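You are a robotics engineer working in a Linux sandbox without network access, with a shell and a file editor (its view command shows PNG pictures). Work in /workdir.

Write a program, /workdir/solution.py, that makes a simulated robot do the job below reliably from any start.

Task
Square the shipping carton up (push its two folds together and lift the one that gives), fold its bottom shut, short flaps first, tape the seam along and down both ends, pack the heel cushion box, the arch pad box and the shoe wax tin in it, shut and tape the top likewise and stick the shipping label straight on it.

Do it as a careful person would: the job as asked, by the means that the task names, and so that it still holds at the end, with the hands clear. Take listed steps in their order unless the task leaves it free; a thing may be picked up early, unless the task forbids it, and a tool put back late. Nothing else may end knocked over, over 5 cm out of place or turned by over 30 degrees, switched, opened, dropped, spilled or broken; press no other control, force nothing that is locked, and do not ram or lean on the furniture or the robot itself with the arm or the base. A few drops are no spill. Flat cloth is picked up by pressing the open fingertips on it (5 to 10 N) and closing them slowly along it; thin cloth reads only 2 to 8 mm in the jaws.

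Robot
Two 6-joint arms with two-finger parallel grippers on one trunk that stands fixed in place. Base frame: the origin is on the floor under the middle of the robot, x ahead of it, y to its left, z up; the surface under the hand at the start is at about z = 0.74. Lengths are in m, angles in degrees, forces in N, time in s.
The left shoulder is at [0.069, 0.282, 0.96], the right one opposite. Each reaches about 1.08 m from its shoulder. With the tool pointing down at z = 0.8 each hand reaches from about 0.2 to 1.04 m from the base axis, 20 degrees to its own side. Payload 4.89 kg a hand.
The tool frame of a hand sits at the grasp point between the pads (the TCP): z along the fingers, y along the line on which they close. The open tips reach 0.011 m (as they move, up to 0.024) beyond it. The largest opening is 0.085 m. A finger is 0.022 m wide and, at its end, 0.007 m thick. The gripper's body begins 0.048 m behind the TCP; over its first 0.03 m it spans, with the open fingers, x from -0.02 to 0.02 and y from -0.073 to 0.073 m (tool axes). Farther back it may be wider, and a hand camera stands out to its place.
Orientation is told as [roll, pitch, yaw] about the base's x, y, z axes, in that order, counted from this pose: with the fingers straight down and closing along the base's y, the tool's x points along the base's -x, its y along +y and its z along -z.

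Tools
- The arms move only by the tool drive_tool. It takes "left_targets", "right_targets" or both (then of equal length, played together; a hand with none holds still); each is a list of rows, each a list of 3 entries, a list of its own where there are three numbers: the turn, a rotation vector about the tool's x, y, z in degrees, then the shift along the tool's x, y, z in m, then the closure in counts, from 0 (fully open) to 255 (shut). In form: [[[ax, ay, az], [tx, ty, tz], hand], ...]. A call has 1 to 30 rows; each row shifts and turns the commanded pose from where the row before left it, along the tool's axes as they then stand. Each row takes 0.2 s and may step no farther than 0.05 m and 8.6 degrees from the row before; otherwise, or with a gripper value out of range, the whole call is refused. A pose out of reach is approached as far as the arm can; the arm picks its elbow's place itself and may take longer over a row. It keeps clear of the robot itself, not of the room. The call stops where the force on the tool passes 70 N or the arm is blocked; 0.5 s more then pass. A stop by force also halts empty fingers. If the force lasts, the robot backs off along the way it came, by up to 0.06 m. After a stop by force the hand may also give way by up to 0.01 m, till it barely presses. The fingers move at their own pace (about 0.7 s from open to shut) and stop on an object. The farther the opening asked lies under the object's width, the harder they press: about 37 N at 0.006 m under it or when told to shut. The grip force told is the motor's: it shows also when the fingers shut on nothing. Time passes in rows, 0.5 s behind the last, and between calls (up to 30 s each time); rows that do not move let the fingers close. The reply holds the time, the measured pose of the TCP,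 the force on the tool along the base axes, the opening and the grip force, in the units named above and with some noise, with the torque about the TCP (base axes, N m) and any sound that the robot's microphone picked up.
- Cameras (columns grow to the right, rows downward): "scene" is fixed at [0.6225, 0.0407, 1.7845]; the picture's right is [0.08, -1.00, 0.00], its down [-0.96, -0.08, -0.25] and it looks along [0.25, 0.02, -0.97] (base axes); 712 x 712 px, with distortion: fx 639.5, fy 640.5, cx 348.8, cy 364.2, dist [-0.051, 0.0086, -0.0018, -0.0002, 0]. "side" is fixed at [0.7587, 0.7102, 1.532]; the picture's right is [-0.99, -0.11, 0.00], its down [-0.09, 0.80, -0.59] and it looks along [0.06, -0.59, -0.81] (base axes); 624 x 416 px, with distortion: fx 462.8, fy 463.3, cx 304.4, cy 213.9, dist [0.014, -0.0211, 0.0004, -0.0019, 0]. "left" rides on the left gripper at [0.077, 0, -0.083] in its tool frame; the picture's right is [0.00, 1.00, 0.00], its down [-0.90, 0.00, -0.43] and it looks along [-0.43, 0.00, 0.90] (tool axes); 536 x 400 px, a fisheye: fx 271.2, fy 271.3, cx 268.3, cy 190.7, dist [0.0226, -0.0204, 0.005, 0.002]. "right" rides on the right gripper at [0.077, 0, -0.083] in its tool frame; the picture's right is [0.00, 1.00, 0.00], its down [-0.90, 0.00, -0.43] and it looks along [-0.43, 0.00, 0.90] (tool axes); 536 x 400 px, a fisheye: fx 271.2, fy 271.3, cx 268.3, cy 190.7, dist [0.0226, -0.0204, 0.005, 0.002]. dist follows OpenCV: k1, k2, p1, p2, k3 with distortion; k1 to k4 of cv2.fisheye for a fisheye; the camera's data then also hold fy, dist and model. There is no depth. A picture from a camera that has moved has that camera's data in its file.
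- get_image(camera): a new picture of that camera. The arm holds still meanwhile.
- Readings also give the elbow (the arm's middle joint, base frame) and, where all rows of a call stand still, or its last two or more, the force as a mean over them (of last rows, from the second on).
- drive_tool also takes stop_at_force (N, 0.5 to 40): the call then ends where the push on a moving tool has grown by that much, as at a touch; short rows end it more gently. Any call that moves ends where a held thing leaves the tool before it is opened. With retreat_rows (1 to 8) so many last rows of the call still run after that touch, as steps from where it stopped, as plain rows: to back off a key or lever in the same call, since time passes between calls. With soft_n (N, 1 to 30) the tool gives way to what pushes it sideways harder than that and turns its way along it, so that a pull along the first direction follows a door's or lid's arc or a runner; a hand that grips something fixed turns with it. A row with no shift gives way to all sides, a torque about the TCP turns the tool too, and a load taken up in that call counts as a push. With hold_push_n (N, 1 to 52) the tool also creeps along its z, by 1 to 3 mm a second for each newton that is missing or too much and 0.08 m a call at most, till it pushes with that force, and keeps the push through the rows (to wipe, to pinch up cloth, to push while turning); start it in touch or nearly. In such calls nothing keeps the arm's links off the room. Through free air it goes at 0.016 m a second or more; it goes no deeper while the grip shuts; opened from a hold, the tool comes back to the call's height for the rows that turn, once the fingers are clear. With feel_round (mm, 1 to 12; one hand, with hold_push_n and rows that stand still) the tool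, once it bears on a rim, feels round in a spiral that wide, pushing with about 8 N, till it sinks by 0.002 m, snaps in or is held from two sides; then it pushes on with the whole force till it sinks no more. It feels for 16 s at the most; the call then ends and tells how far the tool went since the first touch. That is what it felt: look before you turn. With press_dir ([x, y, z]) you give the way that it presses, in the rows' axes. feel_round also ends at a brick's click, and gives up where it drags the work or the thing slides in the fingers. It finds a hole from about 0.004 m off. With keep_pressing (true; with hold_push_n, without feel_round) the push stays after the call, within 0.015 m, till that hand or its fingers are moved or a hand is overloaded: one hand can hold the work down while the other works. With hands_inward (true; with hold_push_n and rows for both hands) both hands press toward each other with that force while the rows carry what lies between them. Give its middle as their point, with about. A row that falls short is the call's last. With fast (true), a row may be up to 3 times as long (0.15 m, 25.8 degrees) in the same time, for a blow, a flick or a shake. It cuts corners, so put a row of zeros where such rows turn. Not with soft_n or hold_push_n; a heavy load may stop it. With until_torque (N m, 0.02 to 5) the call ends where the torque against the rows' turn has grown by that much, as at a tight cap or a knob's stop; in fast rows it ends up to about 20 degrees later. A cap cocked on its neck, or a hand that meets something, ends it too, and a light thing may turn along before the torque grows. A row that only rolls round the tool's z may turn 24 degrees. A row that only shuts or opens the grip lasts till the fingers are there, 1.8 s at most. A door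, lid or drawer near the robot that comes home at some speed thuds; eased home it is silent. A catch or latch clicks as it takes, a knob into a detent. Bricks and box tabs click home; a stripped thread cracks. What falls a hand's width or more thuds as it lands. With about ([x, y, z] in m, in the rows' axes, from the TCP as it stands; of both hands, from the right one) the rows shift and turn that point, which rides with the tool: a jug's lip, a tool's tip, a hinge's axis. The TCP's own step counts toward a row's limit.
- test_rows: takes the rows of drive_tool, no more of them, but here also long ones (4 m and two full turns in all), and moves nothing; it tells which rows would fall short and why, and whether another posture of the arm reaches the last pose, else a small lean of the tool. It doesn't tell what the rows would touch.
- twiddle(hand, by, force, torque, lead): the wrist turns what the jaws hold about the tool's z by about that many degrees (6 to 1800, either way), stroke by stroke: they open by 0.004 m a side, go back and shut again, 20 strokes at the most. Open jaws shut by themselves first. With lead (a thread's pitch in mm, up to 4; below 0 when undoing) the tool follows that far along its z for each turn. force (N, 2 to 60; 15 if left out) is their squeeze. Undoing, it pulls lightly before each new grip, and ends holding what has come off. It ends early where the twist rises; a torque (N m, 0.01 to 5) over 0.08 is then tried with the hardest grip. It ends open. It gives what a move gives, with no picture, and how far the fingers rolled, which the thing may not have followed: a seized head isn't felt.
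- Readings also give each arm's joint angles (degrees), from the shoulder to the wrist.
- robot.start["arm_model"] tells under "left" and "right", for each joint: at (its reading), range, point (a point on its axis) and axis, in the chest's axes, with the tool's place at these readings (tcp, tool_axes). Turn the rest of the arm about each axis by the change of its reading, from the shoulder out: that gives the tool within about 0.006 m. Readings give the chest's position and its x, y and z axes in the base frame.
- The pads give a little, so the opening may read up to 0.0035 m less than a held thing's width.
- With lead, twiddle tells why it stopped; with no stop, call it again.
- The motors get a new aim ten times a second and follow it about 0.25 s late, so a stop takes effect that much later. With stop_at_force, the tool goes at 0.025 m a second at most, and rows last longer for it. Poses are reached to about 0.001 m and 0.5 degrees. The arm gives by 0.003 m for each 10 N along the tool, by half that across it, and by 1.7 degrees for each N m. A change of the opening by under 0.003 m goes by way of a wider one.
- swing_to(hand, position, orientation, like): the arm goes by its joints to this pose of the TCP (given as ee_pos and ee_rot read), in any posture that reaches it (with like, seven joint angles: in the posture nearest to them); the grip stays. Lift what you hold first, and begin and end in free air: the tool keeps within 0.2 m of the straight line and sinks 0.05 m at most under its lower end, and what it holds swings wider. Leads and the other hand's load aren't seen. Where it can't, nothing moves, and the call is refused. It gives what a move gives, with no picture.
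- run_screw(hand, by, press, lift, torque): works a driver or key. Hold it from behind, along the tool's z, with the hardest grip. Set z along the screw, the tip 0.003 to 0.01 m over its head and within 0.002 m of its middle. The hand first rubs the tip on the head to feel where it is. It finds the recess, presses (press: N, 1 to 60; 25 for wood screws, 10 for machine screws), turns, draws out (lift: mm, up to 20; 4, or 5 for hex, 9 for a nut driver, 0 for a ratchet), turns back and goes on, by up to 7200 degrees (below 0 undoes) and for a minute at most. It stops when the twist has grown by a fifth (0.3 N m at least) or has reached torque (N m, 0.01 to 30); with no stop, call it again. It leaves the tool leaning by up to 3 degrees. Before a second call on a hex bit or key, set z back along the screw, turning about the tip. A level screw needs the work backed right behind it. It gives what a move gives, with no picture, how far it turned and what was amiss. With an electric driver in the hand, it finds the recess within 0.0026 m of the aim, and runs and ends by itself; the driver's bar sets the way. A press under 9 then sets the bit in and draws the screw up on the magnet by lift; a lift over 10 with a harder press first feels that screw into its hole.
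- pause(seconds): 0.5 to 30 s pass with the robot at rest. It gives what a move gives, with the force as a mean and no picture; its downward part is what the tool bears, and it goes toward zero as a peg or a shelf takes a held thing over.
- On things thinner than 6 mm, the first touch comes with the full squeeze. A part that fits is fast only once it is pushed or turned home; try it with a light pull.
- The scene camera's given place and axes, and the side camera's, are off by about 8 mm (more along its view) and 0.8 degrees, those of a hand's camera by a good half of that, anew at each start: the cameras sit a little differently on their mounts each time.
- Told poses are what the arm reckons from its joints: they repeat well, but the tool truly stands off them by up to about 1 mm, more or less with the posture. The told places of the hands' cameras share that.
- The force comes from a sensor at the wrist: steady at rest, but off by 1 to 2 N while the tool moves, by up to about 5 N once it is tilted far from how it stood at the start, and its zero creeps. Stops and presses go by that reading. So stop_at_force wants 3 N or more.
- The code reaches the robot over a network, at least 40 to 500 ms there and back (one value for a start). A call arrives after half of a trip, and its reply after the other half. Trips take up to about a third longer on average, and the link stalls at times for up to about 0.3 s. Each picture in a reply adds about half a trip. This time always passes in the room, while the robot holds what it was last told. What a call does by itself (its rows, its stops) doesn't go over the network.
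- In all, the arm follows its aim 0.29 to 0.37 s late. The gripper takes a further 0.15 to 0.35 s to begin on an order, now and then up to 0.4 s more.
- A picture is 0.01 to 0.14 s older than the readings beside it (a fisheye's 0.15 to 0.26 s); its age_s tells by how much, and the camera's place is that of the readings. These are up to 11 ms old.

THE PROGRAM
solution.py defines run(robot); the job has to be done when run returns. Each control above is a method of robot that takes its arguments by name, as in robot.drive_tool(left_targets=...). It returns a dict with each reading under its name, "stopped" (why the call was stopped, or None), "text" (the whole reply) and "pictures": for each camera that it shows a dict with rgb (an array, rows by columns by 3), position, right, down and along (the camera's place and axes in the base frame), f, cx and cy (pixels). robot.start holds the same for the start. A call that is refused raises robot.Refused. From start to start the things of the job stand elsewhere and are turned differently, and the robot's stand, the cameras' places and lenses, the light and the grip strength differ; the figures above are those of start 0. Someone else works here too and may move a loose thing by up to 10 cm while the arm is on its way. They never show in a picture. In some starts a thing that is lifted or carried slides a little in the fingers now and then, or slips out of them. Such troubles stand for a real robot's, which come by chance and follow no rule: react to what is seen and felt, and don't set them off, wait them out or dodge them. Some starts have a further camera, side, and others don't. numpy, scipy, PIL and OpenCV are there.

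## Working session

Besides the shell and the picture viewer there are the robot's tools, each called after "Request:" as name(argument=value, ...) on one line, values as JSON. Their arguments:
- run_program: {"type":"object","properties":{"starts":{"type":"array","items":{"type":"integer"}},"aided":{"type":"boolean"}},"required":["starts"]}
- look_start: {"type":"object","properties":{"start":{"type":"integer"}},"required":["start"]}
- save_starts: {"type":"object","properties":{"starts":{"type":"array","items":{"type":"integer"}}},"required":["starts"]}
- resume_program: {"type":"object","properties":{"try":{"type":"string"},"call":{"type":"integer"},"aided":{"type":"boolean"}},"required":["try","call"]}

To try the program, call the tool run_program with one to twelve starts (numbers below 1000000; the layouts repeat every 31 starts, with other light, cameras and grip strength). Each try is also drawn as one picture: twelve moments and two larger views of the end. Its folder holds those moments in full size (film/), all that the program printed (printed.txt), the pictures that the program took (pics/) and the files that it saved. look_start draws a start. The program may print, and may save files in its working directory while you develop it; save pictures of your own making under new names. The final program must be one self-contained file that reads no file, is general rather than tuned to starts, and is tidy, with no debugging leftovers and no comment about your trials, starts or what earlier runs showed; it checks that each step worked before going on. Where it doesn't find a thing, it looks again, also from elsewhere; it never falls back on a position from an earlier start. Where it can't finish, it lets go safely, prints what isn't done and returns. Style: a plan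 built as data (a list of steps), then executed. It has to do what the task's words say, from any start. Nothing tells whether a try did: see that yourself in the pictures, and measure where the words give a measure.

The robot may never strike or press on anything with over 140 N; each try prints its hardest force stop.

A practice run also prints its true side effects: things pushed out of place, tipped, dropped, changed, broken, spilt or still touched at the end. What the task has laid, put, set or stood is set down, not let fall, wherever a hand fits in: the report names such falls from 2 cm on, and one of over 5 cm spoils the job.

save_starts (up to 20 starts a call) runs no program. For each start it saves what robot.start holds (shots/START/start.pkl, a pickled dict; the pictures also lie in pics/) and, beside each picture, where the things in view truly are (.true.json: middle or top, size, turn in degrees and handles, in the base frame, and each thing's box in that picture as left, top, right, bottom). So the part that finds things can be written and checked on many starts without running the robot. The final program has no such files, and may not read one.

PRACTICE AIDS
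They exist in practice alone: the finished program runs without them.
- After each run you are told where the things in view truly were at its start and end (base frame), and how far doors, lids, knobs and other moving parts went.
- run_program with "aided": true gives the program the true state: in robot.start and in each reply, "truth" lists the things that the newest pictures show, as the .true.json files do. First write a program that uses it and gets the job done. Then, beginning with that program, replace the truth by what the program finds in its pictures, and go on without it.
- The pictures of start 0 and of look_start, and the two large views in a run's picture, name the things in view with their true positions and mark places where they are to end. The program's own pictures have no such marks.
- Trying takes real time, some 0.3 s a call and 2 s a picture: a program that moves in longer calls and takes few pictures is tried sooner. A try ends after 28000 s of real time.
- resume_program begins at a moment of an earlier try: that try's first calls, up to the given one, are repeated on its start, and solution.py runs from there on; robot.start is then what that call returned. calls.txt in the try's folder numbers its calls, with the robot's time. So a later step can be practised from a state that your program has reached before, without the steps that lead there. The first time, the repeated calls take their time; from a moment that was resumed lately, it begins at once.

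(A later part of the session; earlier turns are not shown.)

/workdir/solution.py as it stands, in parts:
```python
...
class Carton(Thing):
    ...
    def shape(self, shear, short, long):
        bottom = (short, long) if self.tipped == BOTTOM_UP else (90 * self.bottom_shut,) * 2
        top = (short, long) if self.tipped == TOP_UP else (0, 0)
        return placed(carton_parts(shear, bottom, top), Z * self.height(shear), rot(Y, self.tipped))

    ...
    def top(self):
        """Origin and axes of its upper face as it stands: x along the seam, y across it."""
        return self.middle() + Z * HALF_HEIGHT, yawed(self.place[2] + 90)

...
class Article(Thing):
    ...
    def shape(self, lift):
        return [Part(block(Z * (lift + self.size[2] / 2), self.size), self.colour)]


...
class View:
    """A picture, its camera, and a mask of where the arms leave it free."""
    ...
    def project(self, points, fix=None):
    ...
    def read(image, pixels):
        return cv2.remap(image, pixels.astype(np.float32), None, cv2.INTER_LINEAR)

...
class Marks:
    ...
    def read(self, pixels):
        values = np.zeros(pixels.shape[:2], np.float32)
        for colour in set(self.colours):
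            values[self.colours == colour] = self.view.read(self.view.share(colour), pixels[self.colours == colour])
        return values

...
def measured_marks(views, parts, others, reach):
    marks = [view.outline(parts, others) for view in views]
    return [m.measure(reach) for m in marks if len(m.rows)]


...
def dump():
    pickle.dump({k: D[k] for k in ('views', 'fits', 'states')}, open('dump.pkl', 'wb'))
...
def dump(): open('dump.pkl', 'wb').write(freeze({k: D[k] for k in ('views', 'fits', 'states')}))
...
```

View /workdir/runs/029_start2/film.png

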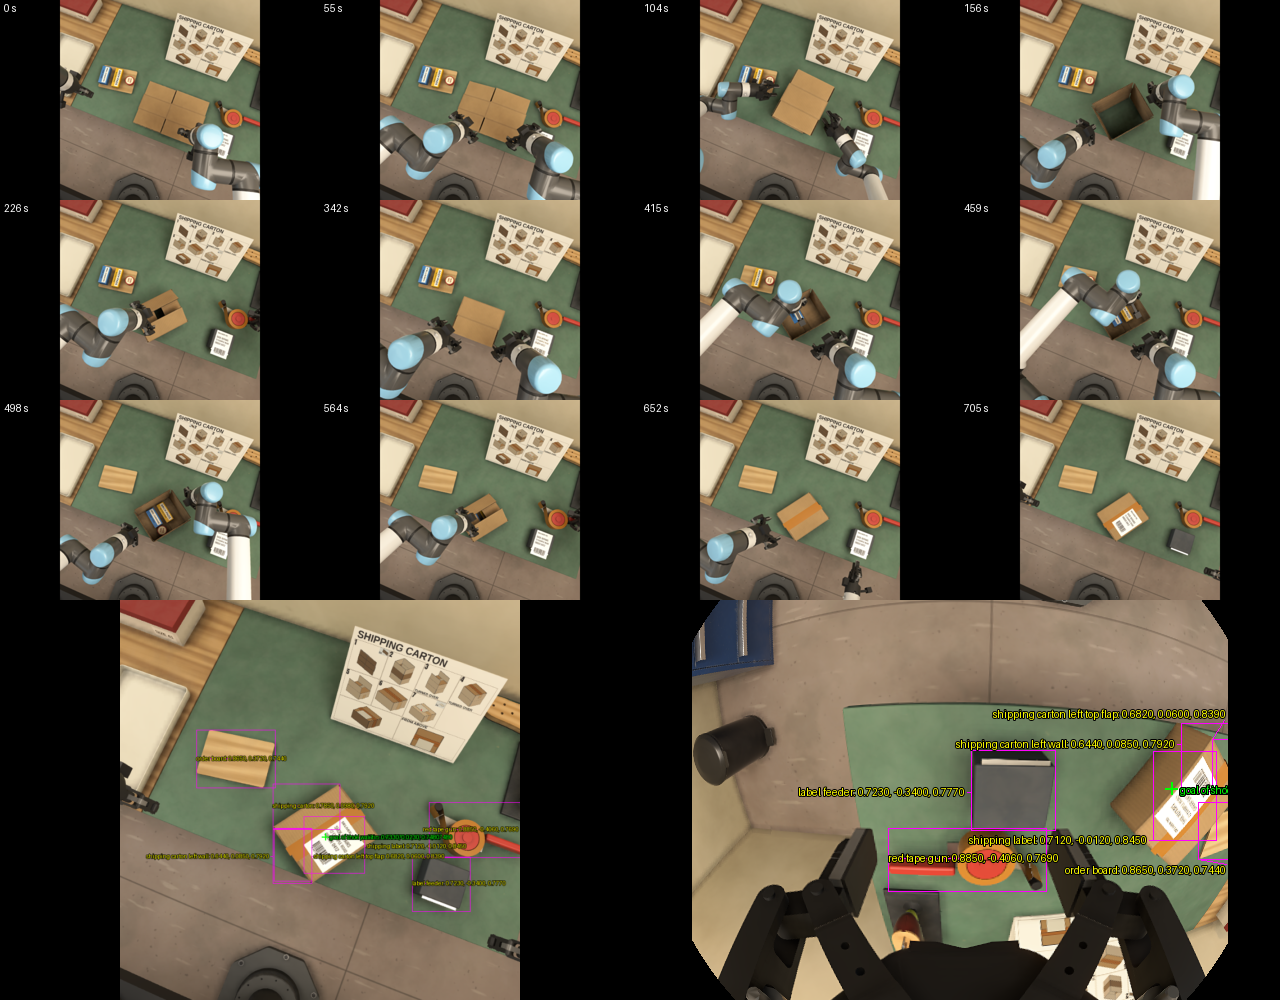

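```bash
cd /workdir && cut -c1-200 runs/029_start2/log.txt | sed -n '176,$p'
```

```text
204 421.4 set_down:1402[9] |l 724 72 789 F-0.7 -0.1 0.3 o50.8
205 423.3 set_down:1403[5] |l 724 72 772 F-1.0 0.1 1.5 o50.8 STOP stopped in row 5 (left hand): the force on the tool changed by as much as was asked; the commanded pose now li
206 424.8 set_down:1405/gr[1] |l 724 72 772 F-0.8 -0.3 0.7 o63.7
207 427.1 pack:1517[7] |l 724 73 992 F-0.8 -0.2 0.2 o63.7
== step 13 pack the arch pad box after call 210
211 432.2 take:1378/tr/ap[11] |l 872 375 852 F-0.6 0.2 0.8 o70.7
   loc#87 arch pad  865.2 370.5 8.8 8.5 | sh 1.00 fm 26 n 79 fits 1 cpu 0.1 | err 0.2 0.5 -0.2
215 435.8 take:1380[5] |l 863 372 772 F-0.8 0.1 1.0 o70.7
216 438.2 take:1381/gr[1] |l 863 372 772 F-1.1 0.4 3.6 o44.8
217 439.9 take:1387[4] |l 854 372 842 F-0.9 -0.2 -0.4 o44.8
218 443.2 pack:1513/tr/ap[12] |l 776 22 990 F-0.9 -0.2 0.5 o44.8
   loc#88 carton 733.9 27.1 50.5 90.0 0.9 1.8 | sh 0.64 fm 33 n 192 fits 7 cpu 1.3 | err -0.1 -0.4 0.3 2.1 0.9 1.2 bbf=90 btf=1 fbf=90 lw=88 rbf=90 z792 tilt90
   HELD#89 arch pad box -2.2 0.9 1.6 -0.4 share 0.97 firm 12 seen 32
224 448.8 pack:1515[1] |l 775 20 987 F-0.4 -0.4 0.2 o44.8
225 451.4 set_down:1402[9] |l 774 20 789 F-0.8 0.4 0.4 o44.8
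226 453.4 set_down:1403[5] |l 775 20 771 F-0.9 0.0 1.6 o44.8 STOP stopped in row 5 (left hand): the force on the tool changed by as much as was asked; the commanded pose now li
227 455.1 set_down:1405/gr[1] |l 775 20 771 F-0.8 0.2 1.3 o58.9
228 457.4 pack:1517[7] |l 774 21 991 F-1.1 0.3 0.4 o58.9
== step 14 pack the shoe wax tin after call 231
232 465.9 take:1378/tr/ap[28] |l 886 302 852 F-1.1 0.4 1.0 o69.9
236 469.6 take:1380[5] |l 877 293 772 F-0.7 -0.1 1.6 o69.9
237 471.9 take:1381/gr[1] |l 878 293 773 F-0.9 0.4 1.2 o55.6
238 473.6 take:1387[4] |l 868 293 843 F-1.6 0.0 0.0 o55.6
239 477.2 pack:1513/tr/ap[13] |l 669 6 990 F-1.3 -0.1 0.5 o55.6
   loc#92 carton 734.1 25.6 50.9 90.0 -0.2 0.8 | sh 0.71 fm 59 n 223 fits 7 cpu 1.0 | err 0.1 -1.9 0.7 2.1 -0.2 0.1 bbf=90 btf=1 lbf=90 lw=88 rbf=90 z792 tilt90
   HELD#93 shoe wax tin 3.0 1.1 -1.9 3.6 share 0.88 firm 6 seen 42
245 482.5 pack:1515[1] |l 668 1 983 F-1.0 0.5 0.2 o55.6
246 485.2 set_down:1402[9] |l 668 1 786 F-0.6 0.6 1.2 o55.6
247 486.5 set_down:1403[5] |l 668 1 783 F-0.8 0.4 1.8 o55.6 STOP stopped in row 3 (left hand): the force on the tool changed by as much as was asked; the commanded pose now li
248 487.9 set_down:1405/gr[1] |l 668 1 783 F-1.0 0.5 1.3 o62.1
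249 490.2 pack:1517[7] |l 667 1 1003 F-1.0 -0.2 1.1 o62.1
   NOTFOUND#94 shoe wax  669.6 3.2 50.9 7.0 | sh 0.29 fm 7 n 66 fits 4 cpu 0.2 | err 4.6 6.2 0.0 BAD ->truth
== step 15 fold the short top flaps after call 252
      choose 15 0.075
      choose 15 0.068
253 496.2 fold_short_flaps:1323/tr/ap[14] |l 608 123 921 F-0.3 -2.1 2.4 o0.0 |r 850 -73 924 F0.1 1.0 -0.5 o0.0
   loc#95 carton 727.2 24.9 51.4 90.0 85.0 1.7 | sh 0.60 fm 71 n 372 fits 7 cpu 1.4 | err -2.3 -0.1 -0.3 2.1 85.0 2.2 btf=-2 fbf=90 lbf=90 lw=88 rbf=90 z792 tilt90 BAD ->truth
258 502.5 fold_short_flaps:1324[10] |l 678 59 845 F-1.3 -2.3 6.5 o0.0 |r 769 -11 845 F-0.3 0.1 5.2 o0.0
259 507.1 fold_short_flaps:1325[0] |l 678 60 845 F-1.0 -2.6 5.8 o0.0 |r 769 -11 845 F0.8 -0.3 4.5 o0.0
260 509.2 fold_short_flaps:1326[6] |l 628 99 933 F0.2 -1.6 2.0 o0.0 |r 820 -52 937 F0.7 -0.2 -0.4 o0.0
261 513.0 fold_short_flaps:1329/tr/fi[12] |l 591 104 1061 F-0.6 -1.7 1.9 o85.3 |r 639 -106 1062 F0.0 -0.2 -0.6 o84.8
   loc#96 carton 727.0 23.4 51.7 87.9 153.0 0.7 | sh 0.78 fm 169 n 591 fits 7 cpu 1.6 | err -1.0 -2.1 -0.8 0.0 87.2 1.3 bbf=90 btf=-2 lbf=90 ltf=66 lw=88 rbf=90 rtf=66 z792 tilt90 BAD ->truth
== step 16 fold the long top flaps after call 265
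      choose [  0. -15.   0.] 0.069
266 520.8 fold_long_flaps:1349/tr/ap[14] |l 738 38 968 F-0.5 0.4 0.1 o85.3 |r 644 -83 948 F-0.4 0.1 -0.6 o50.0
   loc#100 carton 727.5 24.1 52.0 87.9 65.8 0.5 | sh 0.94 fm 81 n 293 fits 4 cpu 0.7 | err -0.5 -1.4 -0.5 0.0 -0.0 1.0 bbf=90 btf=-2 fbf=90 lbf=90 ltf=66 lw=88 rtf=66 z792 tilt90
271 525.9 fold_long_flaps:1350[8] |l 752 54 831 F-1.6 0.5 6.0 o85.3
272 528.8 fold_long_flaps:1351[10] |r 702 -8 871 F1.0 3.2 5.5 o50.0
273 530.5 fold_long_flaps:1352[4] |l 738 37 984 F-0.7 0.0 0.7 o85.3
274 532.7 fold_long_flaps:1353/tr[6] |l 807 125 945 F-1.1 -0.2 1.9 o50.5
275 535.4 fold_long_flaps:1354[9] |l 751 54 873 F-2.8 -2.7 7.0 o50.5
276 540.0 fold_long_flaps:1355[0] |l 751 54 872 F-2.5 -2.5 6.2 o50.5 |r 702 -9 869 F-0.3 0.5 3.7 o50.0
277 541.7 fold_long_flaps:1356[4] |l 781 93 945 F-1.6 -0.7 1.2 o50.5 |r 673 -45 946 F-0.9 0.8 -0.6 o50.0
278 545.6 fold_long_flaps:1359/tr/fi[13] |l 589 104 1061 F-0.5 -1.3 2.1 o85.3 |r 636 -106 1062 F-0.4 0.6 -0.2 o84.8
   loc#101 carton 728.5 24.3 52.2 87.9 87.8 49.4 | sh 0.84 fm 125 n 568 fits 4 cpu 0.7 | err 1.0 -0.7 -0.3 0.0 -1.1 -0.2 bbf=90 btf=52 ftf=48 lbf=90 ltf=89 lw=88 rbf=90 rtf=89 z792 tilt90
== step 17 tape the top after call 282
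283 553.6 take:1378/tr/ap[20] |r 902 -460 848 F-0.2 0.2 -0.1 o54.8
287 557.2 take:1380[5] |r 902 -447 769 F-0.2 0.0 0.6 o54.8
288 559.0 take:1381/gr[1] |r 902 -447 769 F0.0 0.0 0.2 o21.9
289 560.8 take:1387[4] |r 892 -448 838 F-0.5 0.5 -4.6 o21.9
290 562.6 tape:1427/tr/ap[4] |l 678 62 969 F-0.8 -1.0 1.5 o85.3
   loc#106 carton 728.7 24.2 52.6 87.9 91.2 50.9 | sh 0.91 fm 81 n 357 fits 4 cpu 0.6 | err 1.2 -0.8 0.1 0.0 2.3 1.3 btf=52 fbf=90 ftf=48 lbf=90 ltf=89 lw=88 rtf=89 z792 tilt90
294 567.6 tape:1428[9] |l 677 63 863 F-1.4 -2.6 15.9 o67.2
295 574.6 lay_strip:1448/tr[30] |r 904 -106 994 F-0.8 1.2 -5.5 o21.9
296 575.6 lay_strip:1448/tr[1] |r 898 -106 967 F-0.9 0.6 -6.1 o21.9
   HELD#107 tape gun -1.7 0.4 3.8 2.5 share 0.91 firm 2 seen 23
299 578.7 lay_strip:1450[4] |r 885 -101 966 F-0.7 2.0 -6.0 o21.9
300 580.6 lay_strip:1455[5] |r 876 -95 966 F0.4 1.1 -5.4 o21.9
301 582.0 lay_strip:1455[3] |r 872 -92 966 F2.1 -0.8 -5.3 o21.9 heard: rip
302 583.5 lay_strip:1455[3] |r 871 -90 966 F2.6 -1.6 -5.9 o21.9
303 585.0 lay_strip:1455[3] |r 870 -90 966 F5.1 -1.7 -5.1 o21.9
304 590.6 lay_strip:1458[24] |r 798 -35 1043 F0.3 0.6 5.6 o21.9 heard: snap, rip, rip, rip
305 593.5 lay_strip:1461[10] |r 729 18 1042 F0.2 0.9 1.3 o21.9 heard: rip, rip
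      choose [0, 15] 0.027
306 595.0 lay_strip:1465[2] |l 650 84 894 F-0.9 -1.6 1.2 o85.3
307 598.5 lay_strip:1466/tr[12] |l 774 82 902 F-1.1 0.0 1.2 o0.0 heard: rip
308 599.9 lay_strip:1467[3] |l 773 82 870 F-4.1 1.1 8.5 o0.0
309 606.8 lay_strip:1468[30] |r 499 194 900 F-0.8 1.4 -2.8 o21.9 heard: rip, rip, rip
310 608.2 lay_strip:1468[3] |r 494 198 894 F-0.1 0.9 -3.4 o21.9
311 611.1 lay_strip:1470[10] |r 481 209 866 F-2.7 3.3 -6.2 o21.9 heard: rip
312 613.4 lay_strip:1472[7] |r 481 208 831 F-4.5 4.4 -4.9 o21.9 heard: rip
313 618.0 lay_strip:1474[19] |r 537 166 945 F-1.5 1.7 -6.0 o21.9 heard: snap, rip
314 619.7 lay_strip:1477[4] |l 774 82 922 F-1.6 0.2 0.6 o0.0 |r 515 182 946 F-0.8 1.6 -6.0 o21.9
315 627.5 put_back:1410/tr[30] |l 621 419 1080 F-0.7 0.8 0.6 o85.3 |r 905 -397 885 F-0.4 1.0 -4.2 o21.9 heard: snap
316 628.9 put_back:1410/tr[3] |l 621 419 1080 F-1.0 -0.1 0.9 o85.3 |r 892 -448 828 F-0.5 0.2 -4.1 o21.9
   HELD#108 tape gun -0.4 -1.2 0.5 0.4 share 0.79 firm 7 seen 29
319 631.9 set_down:1402[3] |r 902 -448 780 F-0.5 -0.1 -3.9 o21.9
320 633.5 set_down:1403[5] |r 902 -448 771 F-0.6 0.8 -4.4 o21.9 STOP stopped in row 5 (right hand): the force on the tool changed by as much as was asked; the commanded pose now l
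321 635.0 set_down:1405/gr[1] |r 902 -448 772 F0.3 -1.2 0.1 o55.6
322 636.2 put_back:1413[2] |r 902 -460 852 F-0.5 0.6 -1.9 o55.6
323 643.1 check_tape:1483/tr[28] |l 613 121 1019 F-0.7 -2.3 2.5 o85.3 |r 802 -104 1017 F-0.5 -0.5 -0.5 o85.3
   loc#109 carton 734.8 20.4 54.4 87.9 88.5 89.1 | sh 0.84 fm 94 n 469 fits 4 cpu 0.6 | err 0.3 -1.1 -0.4 0.0 -1.4 -1.1 bbf=90 btf=90 ftf=90 lbf=90 ltf=90 lw=88 rbf=90 rtf=90 z792 tilt90
   tape s:0.33 l:0.38 r:-0.18 ok
   tape s:0.27 l:0.44 r:-0.15 ok
   tape s:0.27 l:0.47 r:-0.03 ok
   tape s:0.29 l:0.49 r:0.14 ok
   tape s:0.31 l:0.50 r:0.29 ok
   tape s:0.34 l:0.50 r:0.28 ok
   tape s:0.38 l:0.48 r:0.22 ok
   tape s:- l:- r:0.43 ok
   tape s:- l:- r:0.39 ok
   tape s:- l:0.50 r:- ok
   tape s:- l:0.48 r:- ok
== step 18 stick the label on after call 327
328 650.2 label:1546/tr/ap[17] |r 588 -340 828 F-0.4 1.3 -1.0 o30.5
332 653.4 label:1547[3] |r 632 -339 825 F-0.8 1.3 -1.6 o30.5
333 655.3 label:1548[5] |r 634 -339 832 F2.6 2.9 5.2 o0.8
334 658.8 label:1550[13] |r 653 -339 953 F0.1 1.4 -1.8 o0.3
335 662.3 label:1553/tr/ap[12] |l 799 132 993 F-1.4 -1.2 2.1 o85.3 |r 686 10 995 F0.4 0.9 -1.2 o0.3
   loc#111 carton 734.0 20.2 54.9 87.9 87.6 86.8 | sh 0.89 fm 108 n 355 fits 4 cpu 0.6 | err -0.5 -1.3 0.1 0.0 -2.3 -3.4 bbf=90 btf=90 fbf=90 ftf=90 lbf=90 ltf=90 lw=88 rtf=90 z792 tilt90
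340 669.5 label:1556[19] |r 653 30 871 F-0.8 2.6 1.4 o0.3
      choose [-8. -8.  0.] 0.010
341 676.6 label:1560/tr[30] |l 758 -20 910 F-1.0 0.7 0.3 o50.0
342 678.3 label:1560/tr[4] |l 753 -36 902 F-1.3 0.9 0.1 o50.0
343 682.0 label:1561[14] |l 723 -14 871 F-2.5 1.7 5.8 o50.5
344 683.7 label:1563[4] |r 653 30 870 F0.0 0.8 -1.8 o8.1
345 687.2 label:1564[13] |r 595 72 938 F0.7 0.5 -1.2 o8.1
346 692.6 label:1565[23] |l 672 21 932 F-1.0 0.6 0.2 o50.5
347 699.3 check_label:1570/tr/fi[26] |l 595 100 1061 F-0.5 -1.0 1.8 o85.3 |r 640 -108 1059 F-0.8 0.2 0.0 o85.3
   loc#112 carton 735.1 20.0 54.6 87.9 88.1 87.8 | sh 0.85 fm 129 n 468 fits 4 cpu 0.6 | err 0.1 -1.0 -0.2 0.0 -1.7 -2.3 bbf=90 btf=90 ftf=90 lbf=90 ltf=90 lw=88 rbf=90 rtf=90 z792 tilt90
   loc#115 label 710.8 -13.8 145.3 106.5 | sh 0.99 fm 58 n 174 fits 1 cpu 0.1 | err -1.2 -1.8 0.3
== step 19 take the hands away after call 351
352 705.0 withdraw:1579/tr[9] |l 620 421 1080 F-1.2 -0.1 0.6 o85.3 |r 618 -418 1080 F-0.1 1.1 -0.8 o85.3
```

```bash
cd /workdir && grep -n "BAD\|NOTFOUND" runs/029_start{0,3,22}/log.txt | cut -c1-220; for s in 3 22; do echo; sed -n '/== step 8/,$p' runs/029_start$s/log.txt | cut -c1-260; done
```

```text
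runs/029_start0/log.txt:56:   loc#34 heel cush 876.3 444.7 -44.0 2.3 | sh 0.98 fm 30 n 90 fits 1 cpu 0.1 | err 4.3 6.7 -0.0 BAD ->truth
runs/029_start0/log.txt:67:   loc#42 heel cush 876.4 444.7 -44.1 2.2 | sh 0.97 fm 30 n 90 fits 1 cpu 0.1 | err 4.4 6.7 -0.1 BAD ->truth
runs/029_start0/log.txt:78:   loc#50 heel cush 876.5 444.9 -44.1 1.8 | sh 0.96 fm 30 n 90 fits 1 cpu 0.1 | err 4.5 6.9 -0.1 BAD ->truth
runs/029_start0/log.txt:100:   loc#63 carton 725.1 27.0 48.8 89.8 90.0 92.2 | sh 0.75 fm 73 n 230 fits 7 cpu 1.3 | err 1.1 -2.5 -1.1 1.4 1.3 42.5 bbf=47 fbf=52 lbf=89 lw=88 rbf=89 z881 tilt90 BAD ->truth
runs/029_start0/log.txt:149:   loc#67 carton 730.4 20.9 54.2 90.8 84.8 58.3 | sh 0.58 fm 70 n 316 fits 7 cpu 1.6 | err -1.6 -4.1 0.1 2.4 -5.1 -31.9 bbf=90 fbf=90 ftf=1 lbf=90 lw=88 rbf=90 z881 tilt90 BAD ->truth
runs/029_start0/log.txt:218:   NOTFOUND#102 shoe wax  667.5 3.9 49.7 7.0 | sh 0.27 fm 6 n 66 fits 4 cpu 0.2 | err 3.5 4.9 0.0 ->truth
runs/029_start0/log.txt:228:   loc#104 carton 729.0 26.3 52.6 90.0 10.9 2.1 | sh 0.57 fm 104 n 535 fits 7 cpu 1.6 | err 1.0 -0.2 0.7 1.6 -54.7 2.4 bbf=90 btf=-2 ftf=1 lbf=90 ltf=65 lw=88 rbf=90 rtf=66 z792 tilt90 BAD ->t
runs/029_start0/log.txt:249:   loc#114 carton 728.3 25.3 51.9 88.4 154.1 48.7 | sh 0.88 fm 79 n 350 fits 4 cpu 0.5 | err 0.3 -1.2 0.0 0.0 65.5 -0.6 btf=52 fbf=90 ftf=47 lbf=90 ltf=89 lw=88 rtf=89 z792 tilt90 BAD ->truth
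runs/029_start22/log.txt:10:   NOTFOUND#5 order boa 0.0 0.0 0.0 | sh 0.58 fm 91 n 527 fits 3 cpu 1.7

== step 8 tape the bottom after call 101
102 202.2 take:1378/tr/ap[19] |r 904 -512 847 F-0.2 0.7 0.8 o55.3
106 205.8 take:1380[5] |r 905 -500 769 F0.2 0.7 0.4 o55.3
107 207.4 take:1381/gr[1] |r 905 -500 769 F0.2 1.1 0.4 o22.0
108 209.0 take:1387[4] |r 896 -500 839 F0.1 0.7 0.3 o0.0
109 210.0 tape:1427/tr/ap[4] |l 588 12 1151 F0.3 -0.2 0.6 o84.8 STOP stopped in row 1 (right hand): the held thing left the tool; the commanded pose is now the measured one
FAILURE a move was stopped: stopped in row 1 (right hand): the held thing left the tool; the commanded pose is now the measured one [('tape', 1427), ('approach', 996), ('travel', 359), ('play', 294)]
PRINT Could not tape the bottom: a move was stopped: stopped in row 1 (right hand): the held thing left the tool; the commanded pose is now the measured one.
PRINT Not done: tape the bottom; lay the carton on its side; stand it top up; turn its top seam to the gun; pack the heel cushion box; pack the arch pad box; pack the shoe wax tin; fold the short top flaps; fold the long top flaps; tape the top; stick the labe

== step 8 tape the bottom after call 120
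121 247.2 take:1378/tr/ap[21] |r 920 -356 847 F-0.2 1.4 1.1 o54.7
   loc#63 tape gun 943.1 -157.9 93.6 | sh 0.87 fm 20 n 109 fits 1 cpu 0.1 | err 1.1 0.1 0.6
125 251.0 take:1380[5] |r 918 -345 768 F0.9 0.9 0.3 o54.7
126 252.8 take:1381/gr[1] |r 918 -345 768 F1.1 1.0 0.3 o22.0
127 254.6 take:1387[4] |r 909 -345 838 F-0.1 0.9 -3.4 o22.0
128 256.4 tape:1427/tr/ap[4] |l 680 92 1056 F0.4 1.3 1.2 o85.3
   loc#64 carton 728.7 49.7 49.2 88.5 88.3 50.9 | sh 0.88 fm 91 n 392 fits 4 cpu 0.6 | err 2.2 0.2 0.0 0.5 -0.6 -0.1 bbf=49 fbf=53 lbf=89 lw=88 rbf=89 z881 tilt90
132 262.4 tape:1428[9] |l 680 92 952 F2.7 -1.0 17.6 o68.0
133 269.0 lay_strip:1448/tr[28] |r 890 -90 1055 F-0.1 -0.9 -1.4 o22.0
   HELD#65 tape gun 10.5 -1.6 0.2 -28.9 share 0.86 firm 2 seen 29
136 272.8 lay_strip:1450[7] |r 885 -78 1063 F0.9 -0.7 -2.6 o22.0
137 274.6 lay_strip:1455[5] |r 876 -71 1064 F1.7 -0.2 -2.5 o22.0
138 276.1 lay_strip:1455[3] |r 874 -68 1063 F3.4 -2.1 -1.4 o22.0
139 277.6 lay_strip:1455[3] |r 870 -66 1064 F5.0 -3.4 -1.9 o22.0
140 279.0 lay_strip:1455[3] |r 869 -64 1064 F4.6 -4.0 -1.9 o22.3
141 280.5 lay_strip:1455[3] |r 868 -63 1064 F5.4 -4.2 -1.6 o22.3
142 286.1 lay_strip:1458[24] |r 797 -3 1142 F1.7 -0.8 8.7 o22.3 heard: rip, rip, rip, rip
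143 289.0 lay_strip:1461[10] |r 731 54 1141 F1.9 -1.2 6.4 o22.3 heard: rip
      choose [0.03, 25] 0.017
144 291.0 lay_strip:1465[2] |l 653 115 981 F0.7 1.1 0.9 o85.0
145 294.6 lay_strip:1466/tr[13] |l 757 128 989 F1.5 0.6 -0.4 o0.0
146 296.1 lay_strip:1467[3] |l 757 129 959 F-0.3 1.8 11.6 o0.0
147 300.7 lay_strip:1468[30] |r 576 189 1085 F1.5 -0.8 6.3 o22.3 right hand out of reach, approached as far as the arm can: row 19 (row 19: the arm would meet the other arm; short by 0.009 m and 2.0 degrees) heard: rip, rip, rip
FAILURE a hand fell short of its aim [('tape', 1431), ('lay_strip', 1468), ('roll', 1446), ('move', 307), ('play', 284)]
PRINT Could not tape the bottom: a hand fell short of its aim.
PRINT Not done: tape the bottom; lay the carton on its side; stand it top up; turn its top seam to the gun; pack the heel cushion box; pack the arch pad box; pack the shoe wax tin; fold the short top flaps; fold the long top flaps; tape the top; stick the labe
```

```bash
cd /workdir && cat > tools/dd.py <<'EOF'
# helpers to replay the vision of a logged run: R=Run('029_start2'); R.view(i); R.fit(i)
import pickle,io,sys,glob,os,time,copy
exec(compile(''.join(open('/workdir/dev/%s.py'%n).read() for n in('core','sight','scene','job')),'solution.py','exec'))
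np.set_printoptions(precision=1,suppress=True,linewidth=200)
def thaw(b):
    class U(pickle.Unpickler):
        def persistent_load(s,i): return None if i in('robot','reading') else globals()[i[4:]]
    return U(io.BytesIO(b)).load()
class Run:
    def __init__(s,name):
        s.name=name; s.dir='/workdir/runs/'+name; s.d=thaw(open(s.dir+'/dump.pkl','rb').read()); s.cache={}
        s.files=sorted((f for f in glob.glob(s.dir+'/pics/*.png') if '/000_' not in f),key=lambda f:int(os.path.basename(f).split('_')[0]))
        s.files=s.files[-len(s.d['views']):]; s.fits=s.d['fits']
    def index(s,call): return [i for i,v in enumerate(s.d['views']) if v['call']>=call][0]
    def rgb(s,i): return cv2.imread(s.files[i])[...,::-1].copy()
    def view(s,i,fixes):
        v=s.d['views'][i]; assert v['name'] in s.files[i],(v['name'],s.files[i])
        rgb=s.rgb(i); w=View(v['name'],dict(v['picture'],rgb=rgb),v['arms'].astype(float),fixes,dict(v['mats'])); w.rgb=rgb; return w
    def fit(s,i):
        f=s.fits[i]; return copy.deepcopy(f['thing']),[s.view(j,f['fixes']) for j in f['views']],f['others'],f
def draw(view,parts,others=(),reach=0.004,scale=2):
    im=cv2.resize(view.rgb,None,fx=scale,fy=scale,interpolation=cv2.INTER_CUBIC).astype(np.float32)
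    im*=0.6+0.4*cv2.resize(view.free,im.shape[1::-1])[...,None]; im=im.clip(0,255).astype(np.uint8)
    for m in measured_marks([view],parts,others,reach) if parts else ():
        for p,e,f,s in zip(view.project(m.points),m.edge,m.found,m.seen):
            P=lambda q:(int((q[0]+.5)*scale*16-8),int((q[1]+.5)*scale*16-8))
            if abs(p).max()>3000: continue
            cv2.circle(im,P(p),20,(255,255,255) if f else (255,0,0) if s else (0,0,255),-1,cv2.LINE_AA,4)
            if f: cv2.circle(im,P(e),14,(255,0,255),-1,cv2.LINE_AA,4)
    return im
def montage(ims,cols,name='a'):
    h=max(i.shape[0] for i in ims); w=max(i.shape[1] for i in ims)
    ims=[np.pad(i,((0,h-i.shape[0]),(0,w-i.shape[1]),(0,0))) for i in ims]
    while len(ims)%cols: ims.append(ims[0]*0)
    cv2.imwrite(f'/workdir/v/{name}.png',np.vstack([np.hstack(ims[i:i+cols]) for i in range(0,len(ims),cols)])[...,::-1])
def around(view,im,P,half,scale=2):
    u=(view.project(P)*scale).astype(int); im=np.pad(im,((half*3,half*3),(half*3,half*3),(0,0))); u=np.clip(u,-half,np.array(im.shape[1::-1])-5*half)+half*3
    return im[u[1]-half:u[1]+half,u[0]-half:u[0]+half]
EOF
cat > /tmp/t.py <<'EOF'
exec(open('/workdir/tools/dd.py').read())
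ims=[]
for r,ids in (('029_start2',(58,109)),('029_start0',(67,))):
    R=Run(r)
    if r.endswith('0'): ids=ids+tuple(i for i,f in enumerate(R.fits) if f['call']>330 and isinstance(f['thing'],Carton))[:1]
    for i in ids:
        th,views,others,f=R.fit(i); th.place=f['true']
        ims+=[around(v,draw(v,None,scale=1.5),th.top()[0]-Z*0.02,200,1.5) for v in views[1:3]]
montage(ims,4)
EOF
python3 /tmp/t.py; sed -n '/== step 8/,/== step 9/p;/== step 17/,/== step 18/p' runs/029_start0/log.txt | grep -v "^   tape" | cut -c1-170
```

```text
== step 8 tape the bottom after call 116
117 257.0 take:1378/tr/ap[21] |r 898 -393 848 F0.2 -0.5 0.9 o55.2
   loc#62 tape gun 935.7 -197.4 89.4 | sh 0.82 fm 18 n 107 fits 1 cpu 0.1 | err -1.3 -0.9 0.4
121 261.2 take:1380[5] |r 898 -382 769 F0.5 -0.7 0.9 o55.2
122 262.9 take:1381/gr[1] |r 898 -382 769 F-0.8 -1.7 2.3 o22.1
123 264.9 take:1387[4] |r 889 -382 839 F0.8 -0.2 -4.4 o22.1
124 266.8 tape:1427/tr/ap[4] |l 678 69 1057 F0.6 0.7 -0.4 o85.2
   loc#63 carton 725.1 27.0 48.8 89.8 90.0 92.2 | sh 0.75 fm 73 n 230 fits 7 cpu 1.3 | err 1.1 -2.5 -1.1 1.4 1.3 42.5 bbf=47 fbf=52 lbf=89 lw=88 rbf=89 z881 tilt90 BAD ->
128 273.0 tape:1428[9] |l 676 72 951 F0.8 0.0 11.0 o66.8
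129 280.1 lay_strip:1448/tr[30] |r 887 -109 1056 F1.3 4.2 -3.3 o22.1
   HELD#64 tape gun 0.9 0.7 3.0 0.9 share 0.94 firm 1 seen 17
132 283.6 lay_strip:1450[4] |r 875 -103 1057 F0.9 3.6 -4.0 o22.1
133 285.5 lay_strip:1455[5] |r 866 -95 1057 F3.3 1.8 -3.9 o22.1
134 287.0 lay_strip:1455[3] |r 863 -93 1057 F5.6 0.1 -3.3 o22.1
135 288.6 lay_strip:1455[3] |r 862 -92 1057 F4.7 0.0 -3.3 o22.1
136 290.1 lay_strip:1455[3] |r 860 -91 1057 F5.2 -0.1 -3.4 o22.1
137 295.8 lay_strip:1458[24] |r 790 -31 1134 F2.3 3.2 5.9 o22.1 heard: rip, rip, rip
138 298.7 lay_strip:1461[10] |r 723 25 1133 F2.5 3.1 4.7 o22.1 heard: rip
      choose [0, 15] 0.033
139 300.0 lay_strip:1465[2] |l 649 94 983 F0.8 0.9 -0.8 o85.2
140 303.6 lay_strip:1466/tr[12] |l 773 87 991 F0.1 -0.1 0.2 o0.0
141 305.1 lay_strip:1467[3] |l 772 86 958 F-0.7 -0.4 6.6 o0.0
142 312.0 lay_strip:1468[30] |r 499 213 988 F0.9 5.1 -1.0 o22.1 heard: rip, rip, rip
143 313.5 lay_strip:1468[3] |r 495 216 982 F0.2 4.5 -1.5 o22.1
144 316.5 lay_strip:1470[10] |r 483 226 957 F0.7 5.9 -3.2 o22.1 heard: rip, rip
145 318.9 lay_strip:1472[7] |r 482 225 920 F-1.8 7.5 -3.1 o22.1
146 323.6 lay_strip:1474[19] |r 537 180 1036 F0.9 5.2 -4.0 o22.1 heard: rip
147 325.9 lay_strip:1474[7] |r 559 162 1053 F0.6 3.7 -4.2 o22.1
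148 327.6 lay_strip:1474[4] |r 568 155 1059 F0.9 5.2 -4.7 o22.1
149 329.3 lay_strip:1474[4] |r 578 147 1064 F0.7 4.9 -4.4 o22.1
150 331.1 lay_strip:1474[4] |r 587 138 1068 F0.5 5.3 -4.7 o22.1
151 332.8 lay_strip:1477[4] |l 773 87 1010 F-0.2 -0.6 -0.2 o0.0 |r 566 157 1067 F1.2 4.1 -3.6 o22.1
152 341.0 put_back:1410/tr[30] |l 622 420 1080 F-0.1 -0.2 0.4 o85.2 |r 889 -382 928 F0.2 -0.1 -4.4 o22.1 heard: snap
153 342.5 put_back:1410/tr[3] |l 622 420 1080 F-0.1 0.1 0.4 o85.2 |r 889 -382 829 F0.1 -1.2 -3.7 o22.1
   HELD#65 tape gun 0.1 -0.4 1.8 0.3 share 0.95 firm 7 seen 20
156 345.8 set_down:1402[3] |r 899 -382 782 F-0.1 -0.6 -3.8 o22.1
157 347.6 set_down:1403[5] |r 899 -382 770 F0.4 -0.7 -3.6 o22.1 STOP stopped in row 5 (right hand): the force on the tool changed by as much as was asked; the commanded p
158 350.2 set_down:1405/gr[1] |r 899 -383 770 F0.0 -0.6 0.5 o55.6
159 351.6 put_back:1413[2] |r 898 -397 849 F-0.6 -0.6 -1.2 o55.6
160 357.9 check_tape:1483/tr[25] |l 608 126 1107 F1.1 1.1 -1.0 o85.2 |r 762 -115 1105 F0.0 -1.4 0.4 o85.2
   loc#66 carton 731.5 22.2 52.8 90.8 90.0 88.5 | sh 0.68 fm 101 n 444 fits 7 cpu 1.7 | err -0.5 -2.8 -1.3 2.4 0.1 -1.7 bbf=90 fbf=90 ftf=1 lbf=90 lw=88 rbf=90 z881 tilt9
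== step 9 lay the carton on its side after call 164
== step 17 tape the top after call 296
297 625.5 take:1378/tr/ap[21] |r 897 -392 848 F-0.7 -1.1 -0.1 o55.2
   loc#113 tape gun 934.8 -197.5 89.4 | sh 0.82 fm 16 n 106 fits 1 cpu 0.0 | err -1.2 -1.0 0.4
301 629.6 take:1380[5] |r 898 -381 769 F-0.3 -0.6 0.2 o55.2
302 631.4 take:1381/gr[1] |r 898 -382 769 F-0.5 -1.0 1.0 o22.1
303 633.1 take:1387[4] |r 888 -382 839 F-0.3 -0.4 -3.2 o22.1
304 634.9 tape:1427/tr/ap[4] |l 678 64 969 F0.7 0.7 0.2 o84.8
   loc#114 carton 728.3 25.3 51.9 88.4 154.1 48.7 | sh 0.88 fm 79 n 350 fits 4 cpu 0.5 | err 0.3 -1.2 0.0 0.0 65.5 -0.6 btf=52 fbf=90 ftf=47 lbf=90 ltf=89 lw=88 rtf=89 z7
308 640.4 tape:1428[9] |l 676 66 862 F0.6 0.0 12.7 o66.8
309 647.5 lay_strip:1448/tr[30] |r 898 -106 985 F0.9 3.2 -2.6 o22.1
310 648.6 lay_strip:1448/tr[1] |r 896 -106 968 F1.4 3.6 -3.5 o22.1
   HELD#115 tape gun 0.7 1.3 0.6 -0.4 share 0.94 firm 2 seen 18
313 652.1 lay_strip:1450[4] |r 886 -97 969 F1.3 3.6 -3.0 o22.1
314 654.0 lay_strip:1455[5] |r 877 -91 969 F1.7 2.4 -3.2 o22.1
315 655.5 lay_strip:1455[3] |r 874 -88 969 F4.4 1.1 -2.9 o22.1 heard: rip
316 657.0 lay_strip:1455[3] |r 871 -87 969 F5.8 0.4 -2.5 o22.1
317 658.5 lay_strip:1455[3] |r 870 -86 969 F5.8 0.7 -3.0 o22.3
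318 660.0 lay_strip:1455[3] |r 869 -85 969 F5.6 1.0 -3.5 o22.3
319 665.8 lay_strip:1458[24] |r 797 -29 1045 F2.9 3.4 6.0 o22.1 heard: snap, rip, rip
320 668.7 lay_strip:1461[10] |r 729 24 1044 F1.6 3.7 2.9 o22.1 heard: rip, rip
      choose [0, 15] 0.031
321 670.6 lay_strip:1465[2] |l 649 88 893 F0.5 0.5 -0.1 o85.2
322 674.1 lay_strip:1466/tr[12] |l 774 85 902 F-0.8 -0.5 0.3 o0.0
323 675.6 lay_strip:1467[3] |l 773 85 869 F-2.9 0.3 6.5 o0.0
324 682.6 lay_strip:1468[30] |r 499 205 900 F1.9 4.9 -1.2 o22.1 heard: rip, rip, rip
325 684.1 lay_strip:1468[3] |r 494 208 893 F0.4 5.9 -0.9 o22.1
326 686.8 lay_strip:1470[9] |r 482 218 868 F-1.3 6.4 -2.9 o22.1 heard: rip
327 689.1 lay_strip:1472[7] |r 482 217 832 F-2.9 8.0 -3.1 o22.1 heard: rip
328 693.9 lay_strip:1474[19] |r 537 175 948 F1.0 5.0 -4.4 o22.1 heard: snap, rip
329 695.6 lay_strip:1477[4] |l 774 85 921 F-0.9 -0.3 0.0 o0.0 |r 515 192 948 F0.7 4.4 -4.2 o22.1
330 703.2 put_back:1410/tr[30] |l 619 419 1081 F-0.8 0.1 0.4 o85.2 |r 895 -344 884 F0.1 -0.1 -2.8 o22.1 heard: snap
331 704.8 put_back:1410/tr[3] |l 619 419 1081 F-0.3 0.1 0.1 o85.2 |r 888 -383 831 F0.0 -0.4 -2.9 o22.1
   HELD#116 tape gun 0.3 -0.5 1.0 -0.4 share 0.95 firm 7 seen 21
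334 708.0 set_down:1402[3] |r 898 -383 783 F0.5 -0.2 -3.7 o22.1
335 710.0 set_down:1403[5] |r 899 -382 769 F-0.4 -1.0 -1.9 o22.1 STOP stopped in row 5 (right hand): the force on the tool changed by as much as was asked; the commanded 
336 711.7 set_down:1405/gr[1] |r 898 -383 770 F-0.6 0.4 0.7 o55.6
337 713.0 put_back:1413[2] |r 898 -397 848 F-0.2 -0.7 0.1 o55.6
338 719.7 check_tape:1483/tr[27] |l 613 123 1019 F1.0 0.7 -0.2 o85.2 |r 803 -102 1018 F-0.5 -1.4 2.4 o85.2
   loc#117 carton 734.9 21.4 53.8 88.4 90.0 88.0 | sh 0.80 fm 82 n 420 fits 4 cpu 0.6 | err -0.1 -1.6 -0.6 0.0 0.0 -2.1 bbf=90 btf=90 fbf=90 ftf=90 lbf=90 ltf=90 lw=88 rb
== step 18 stick the label on after call 342
```

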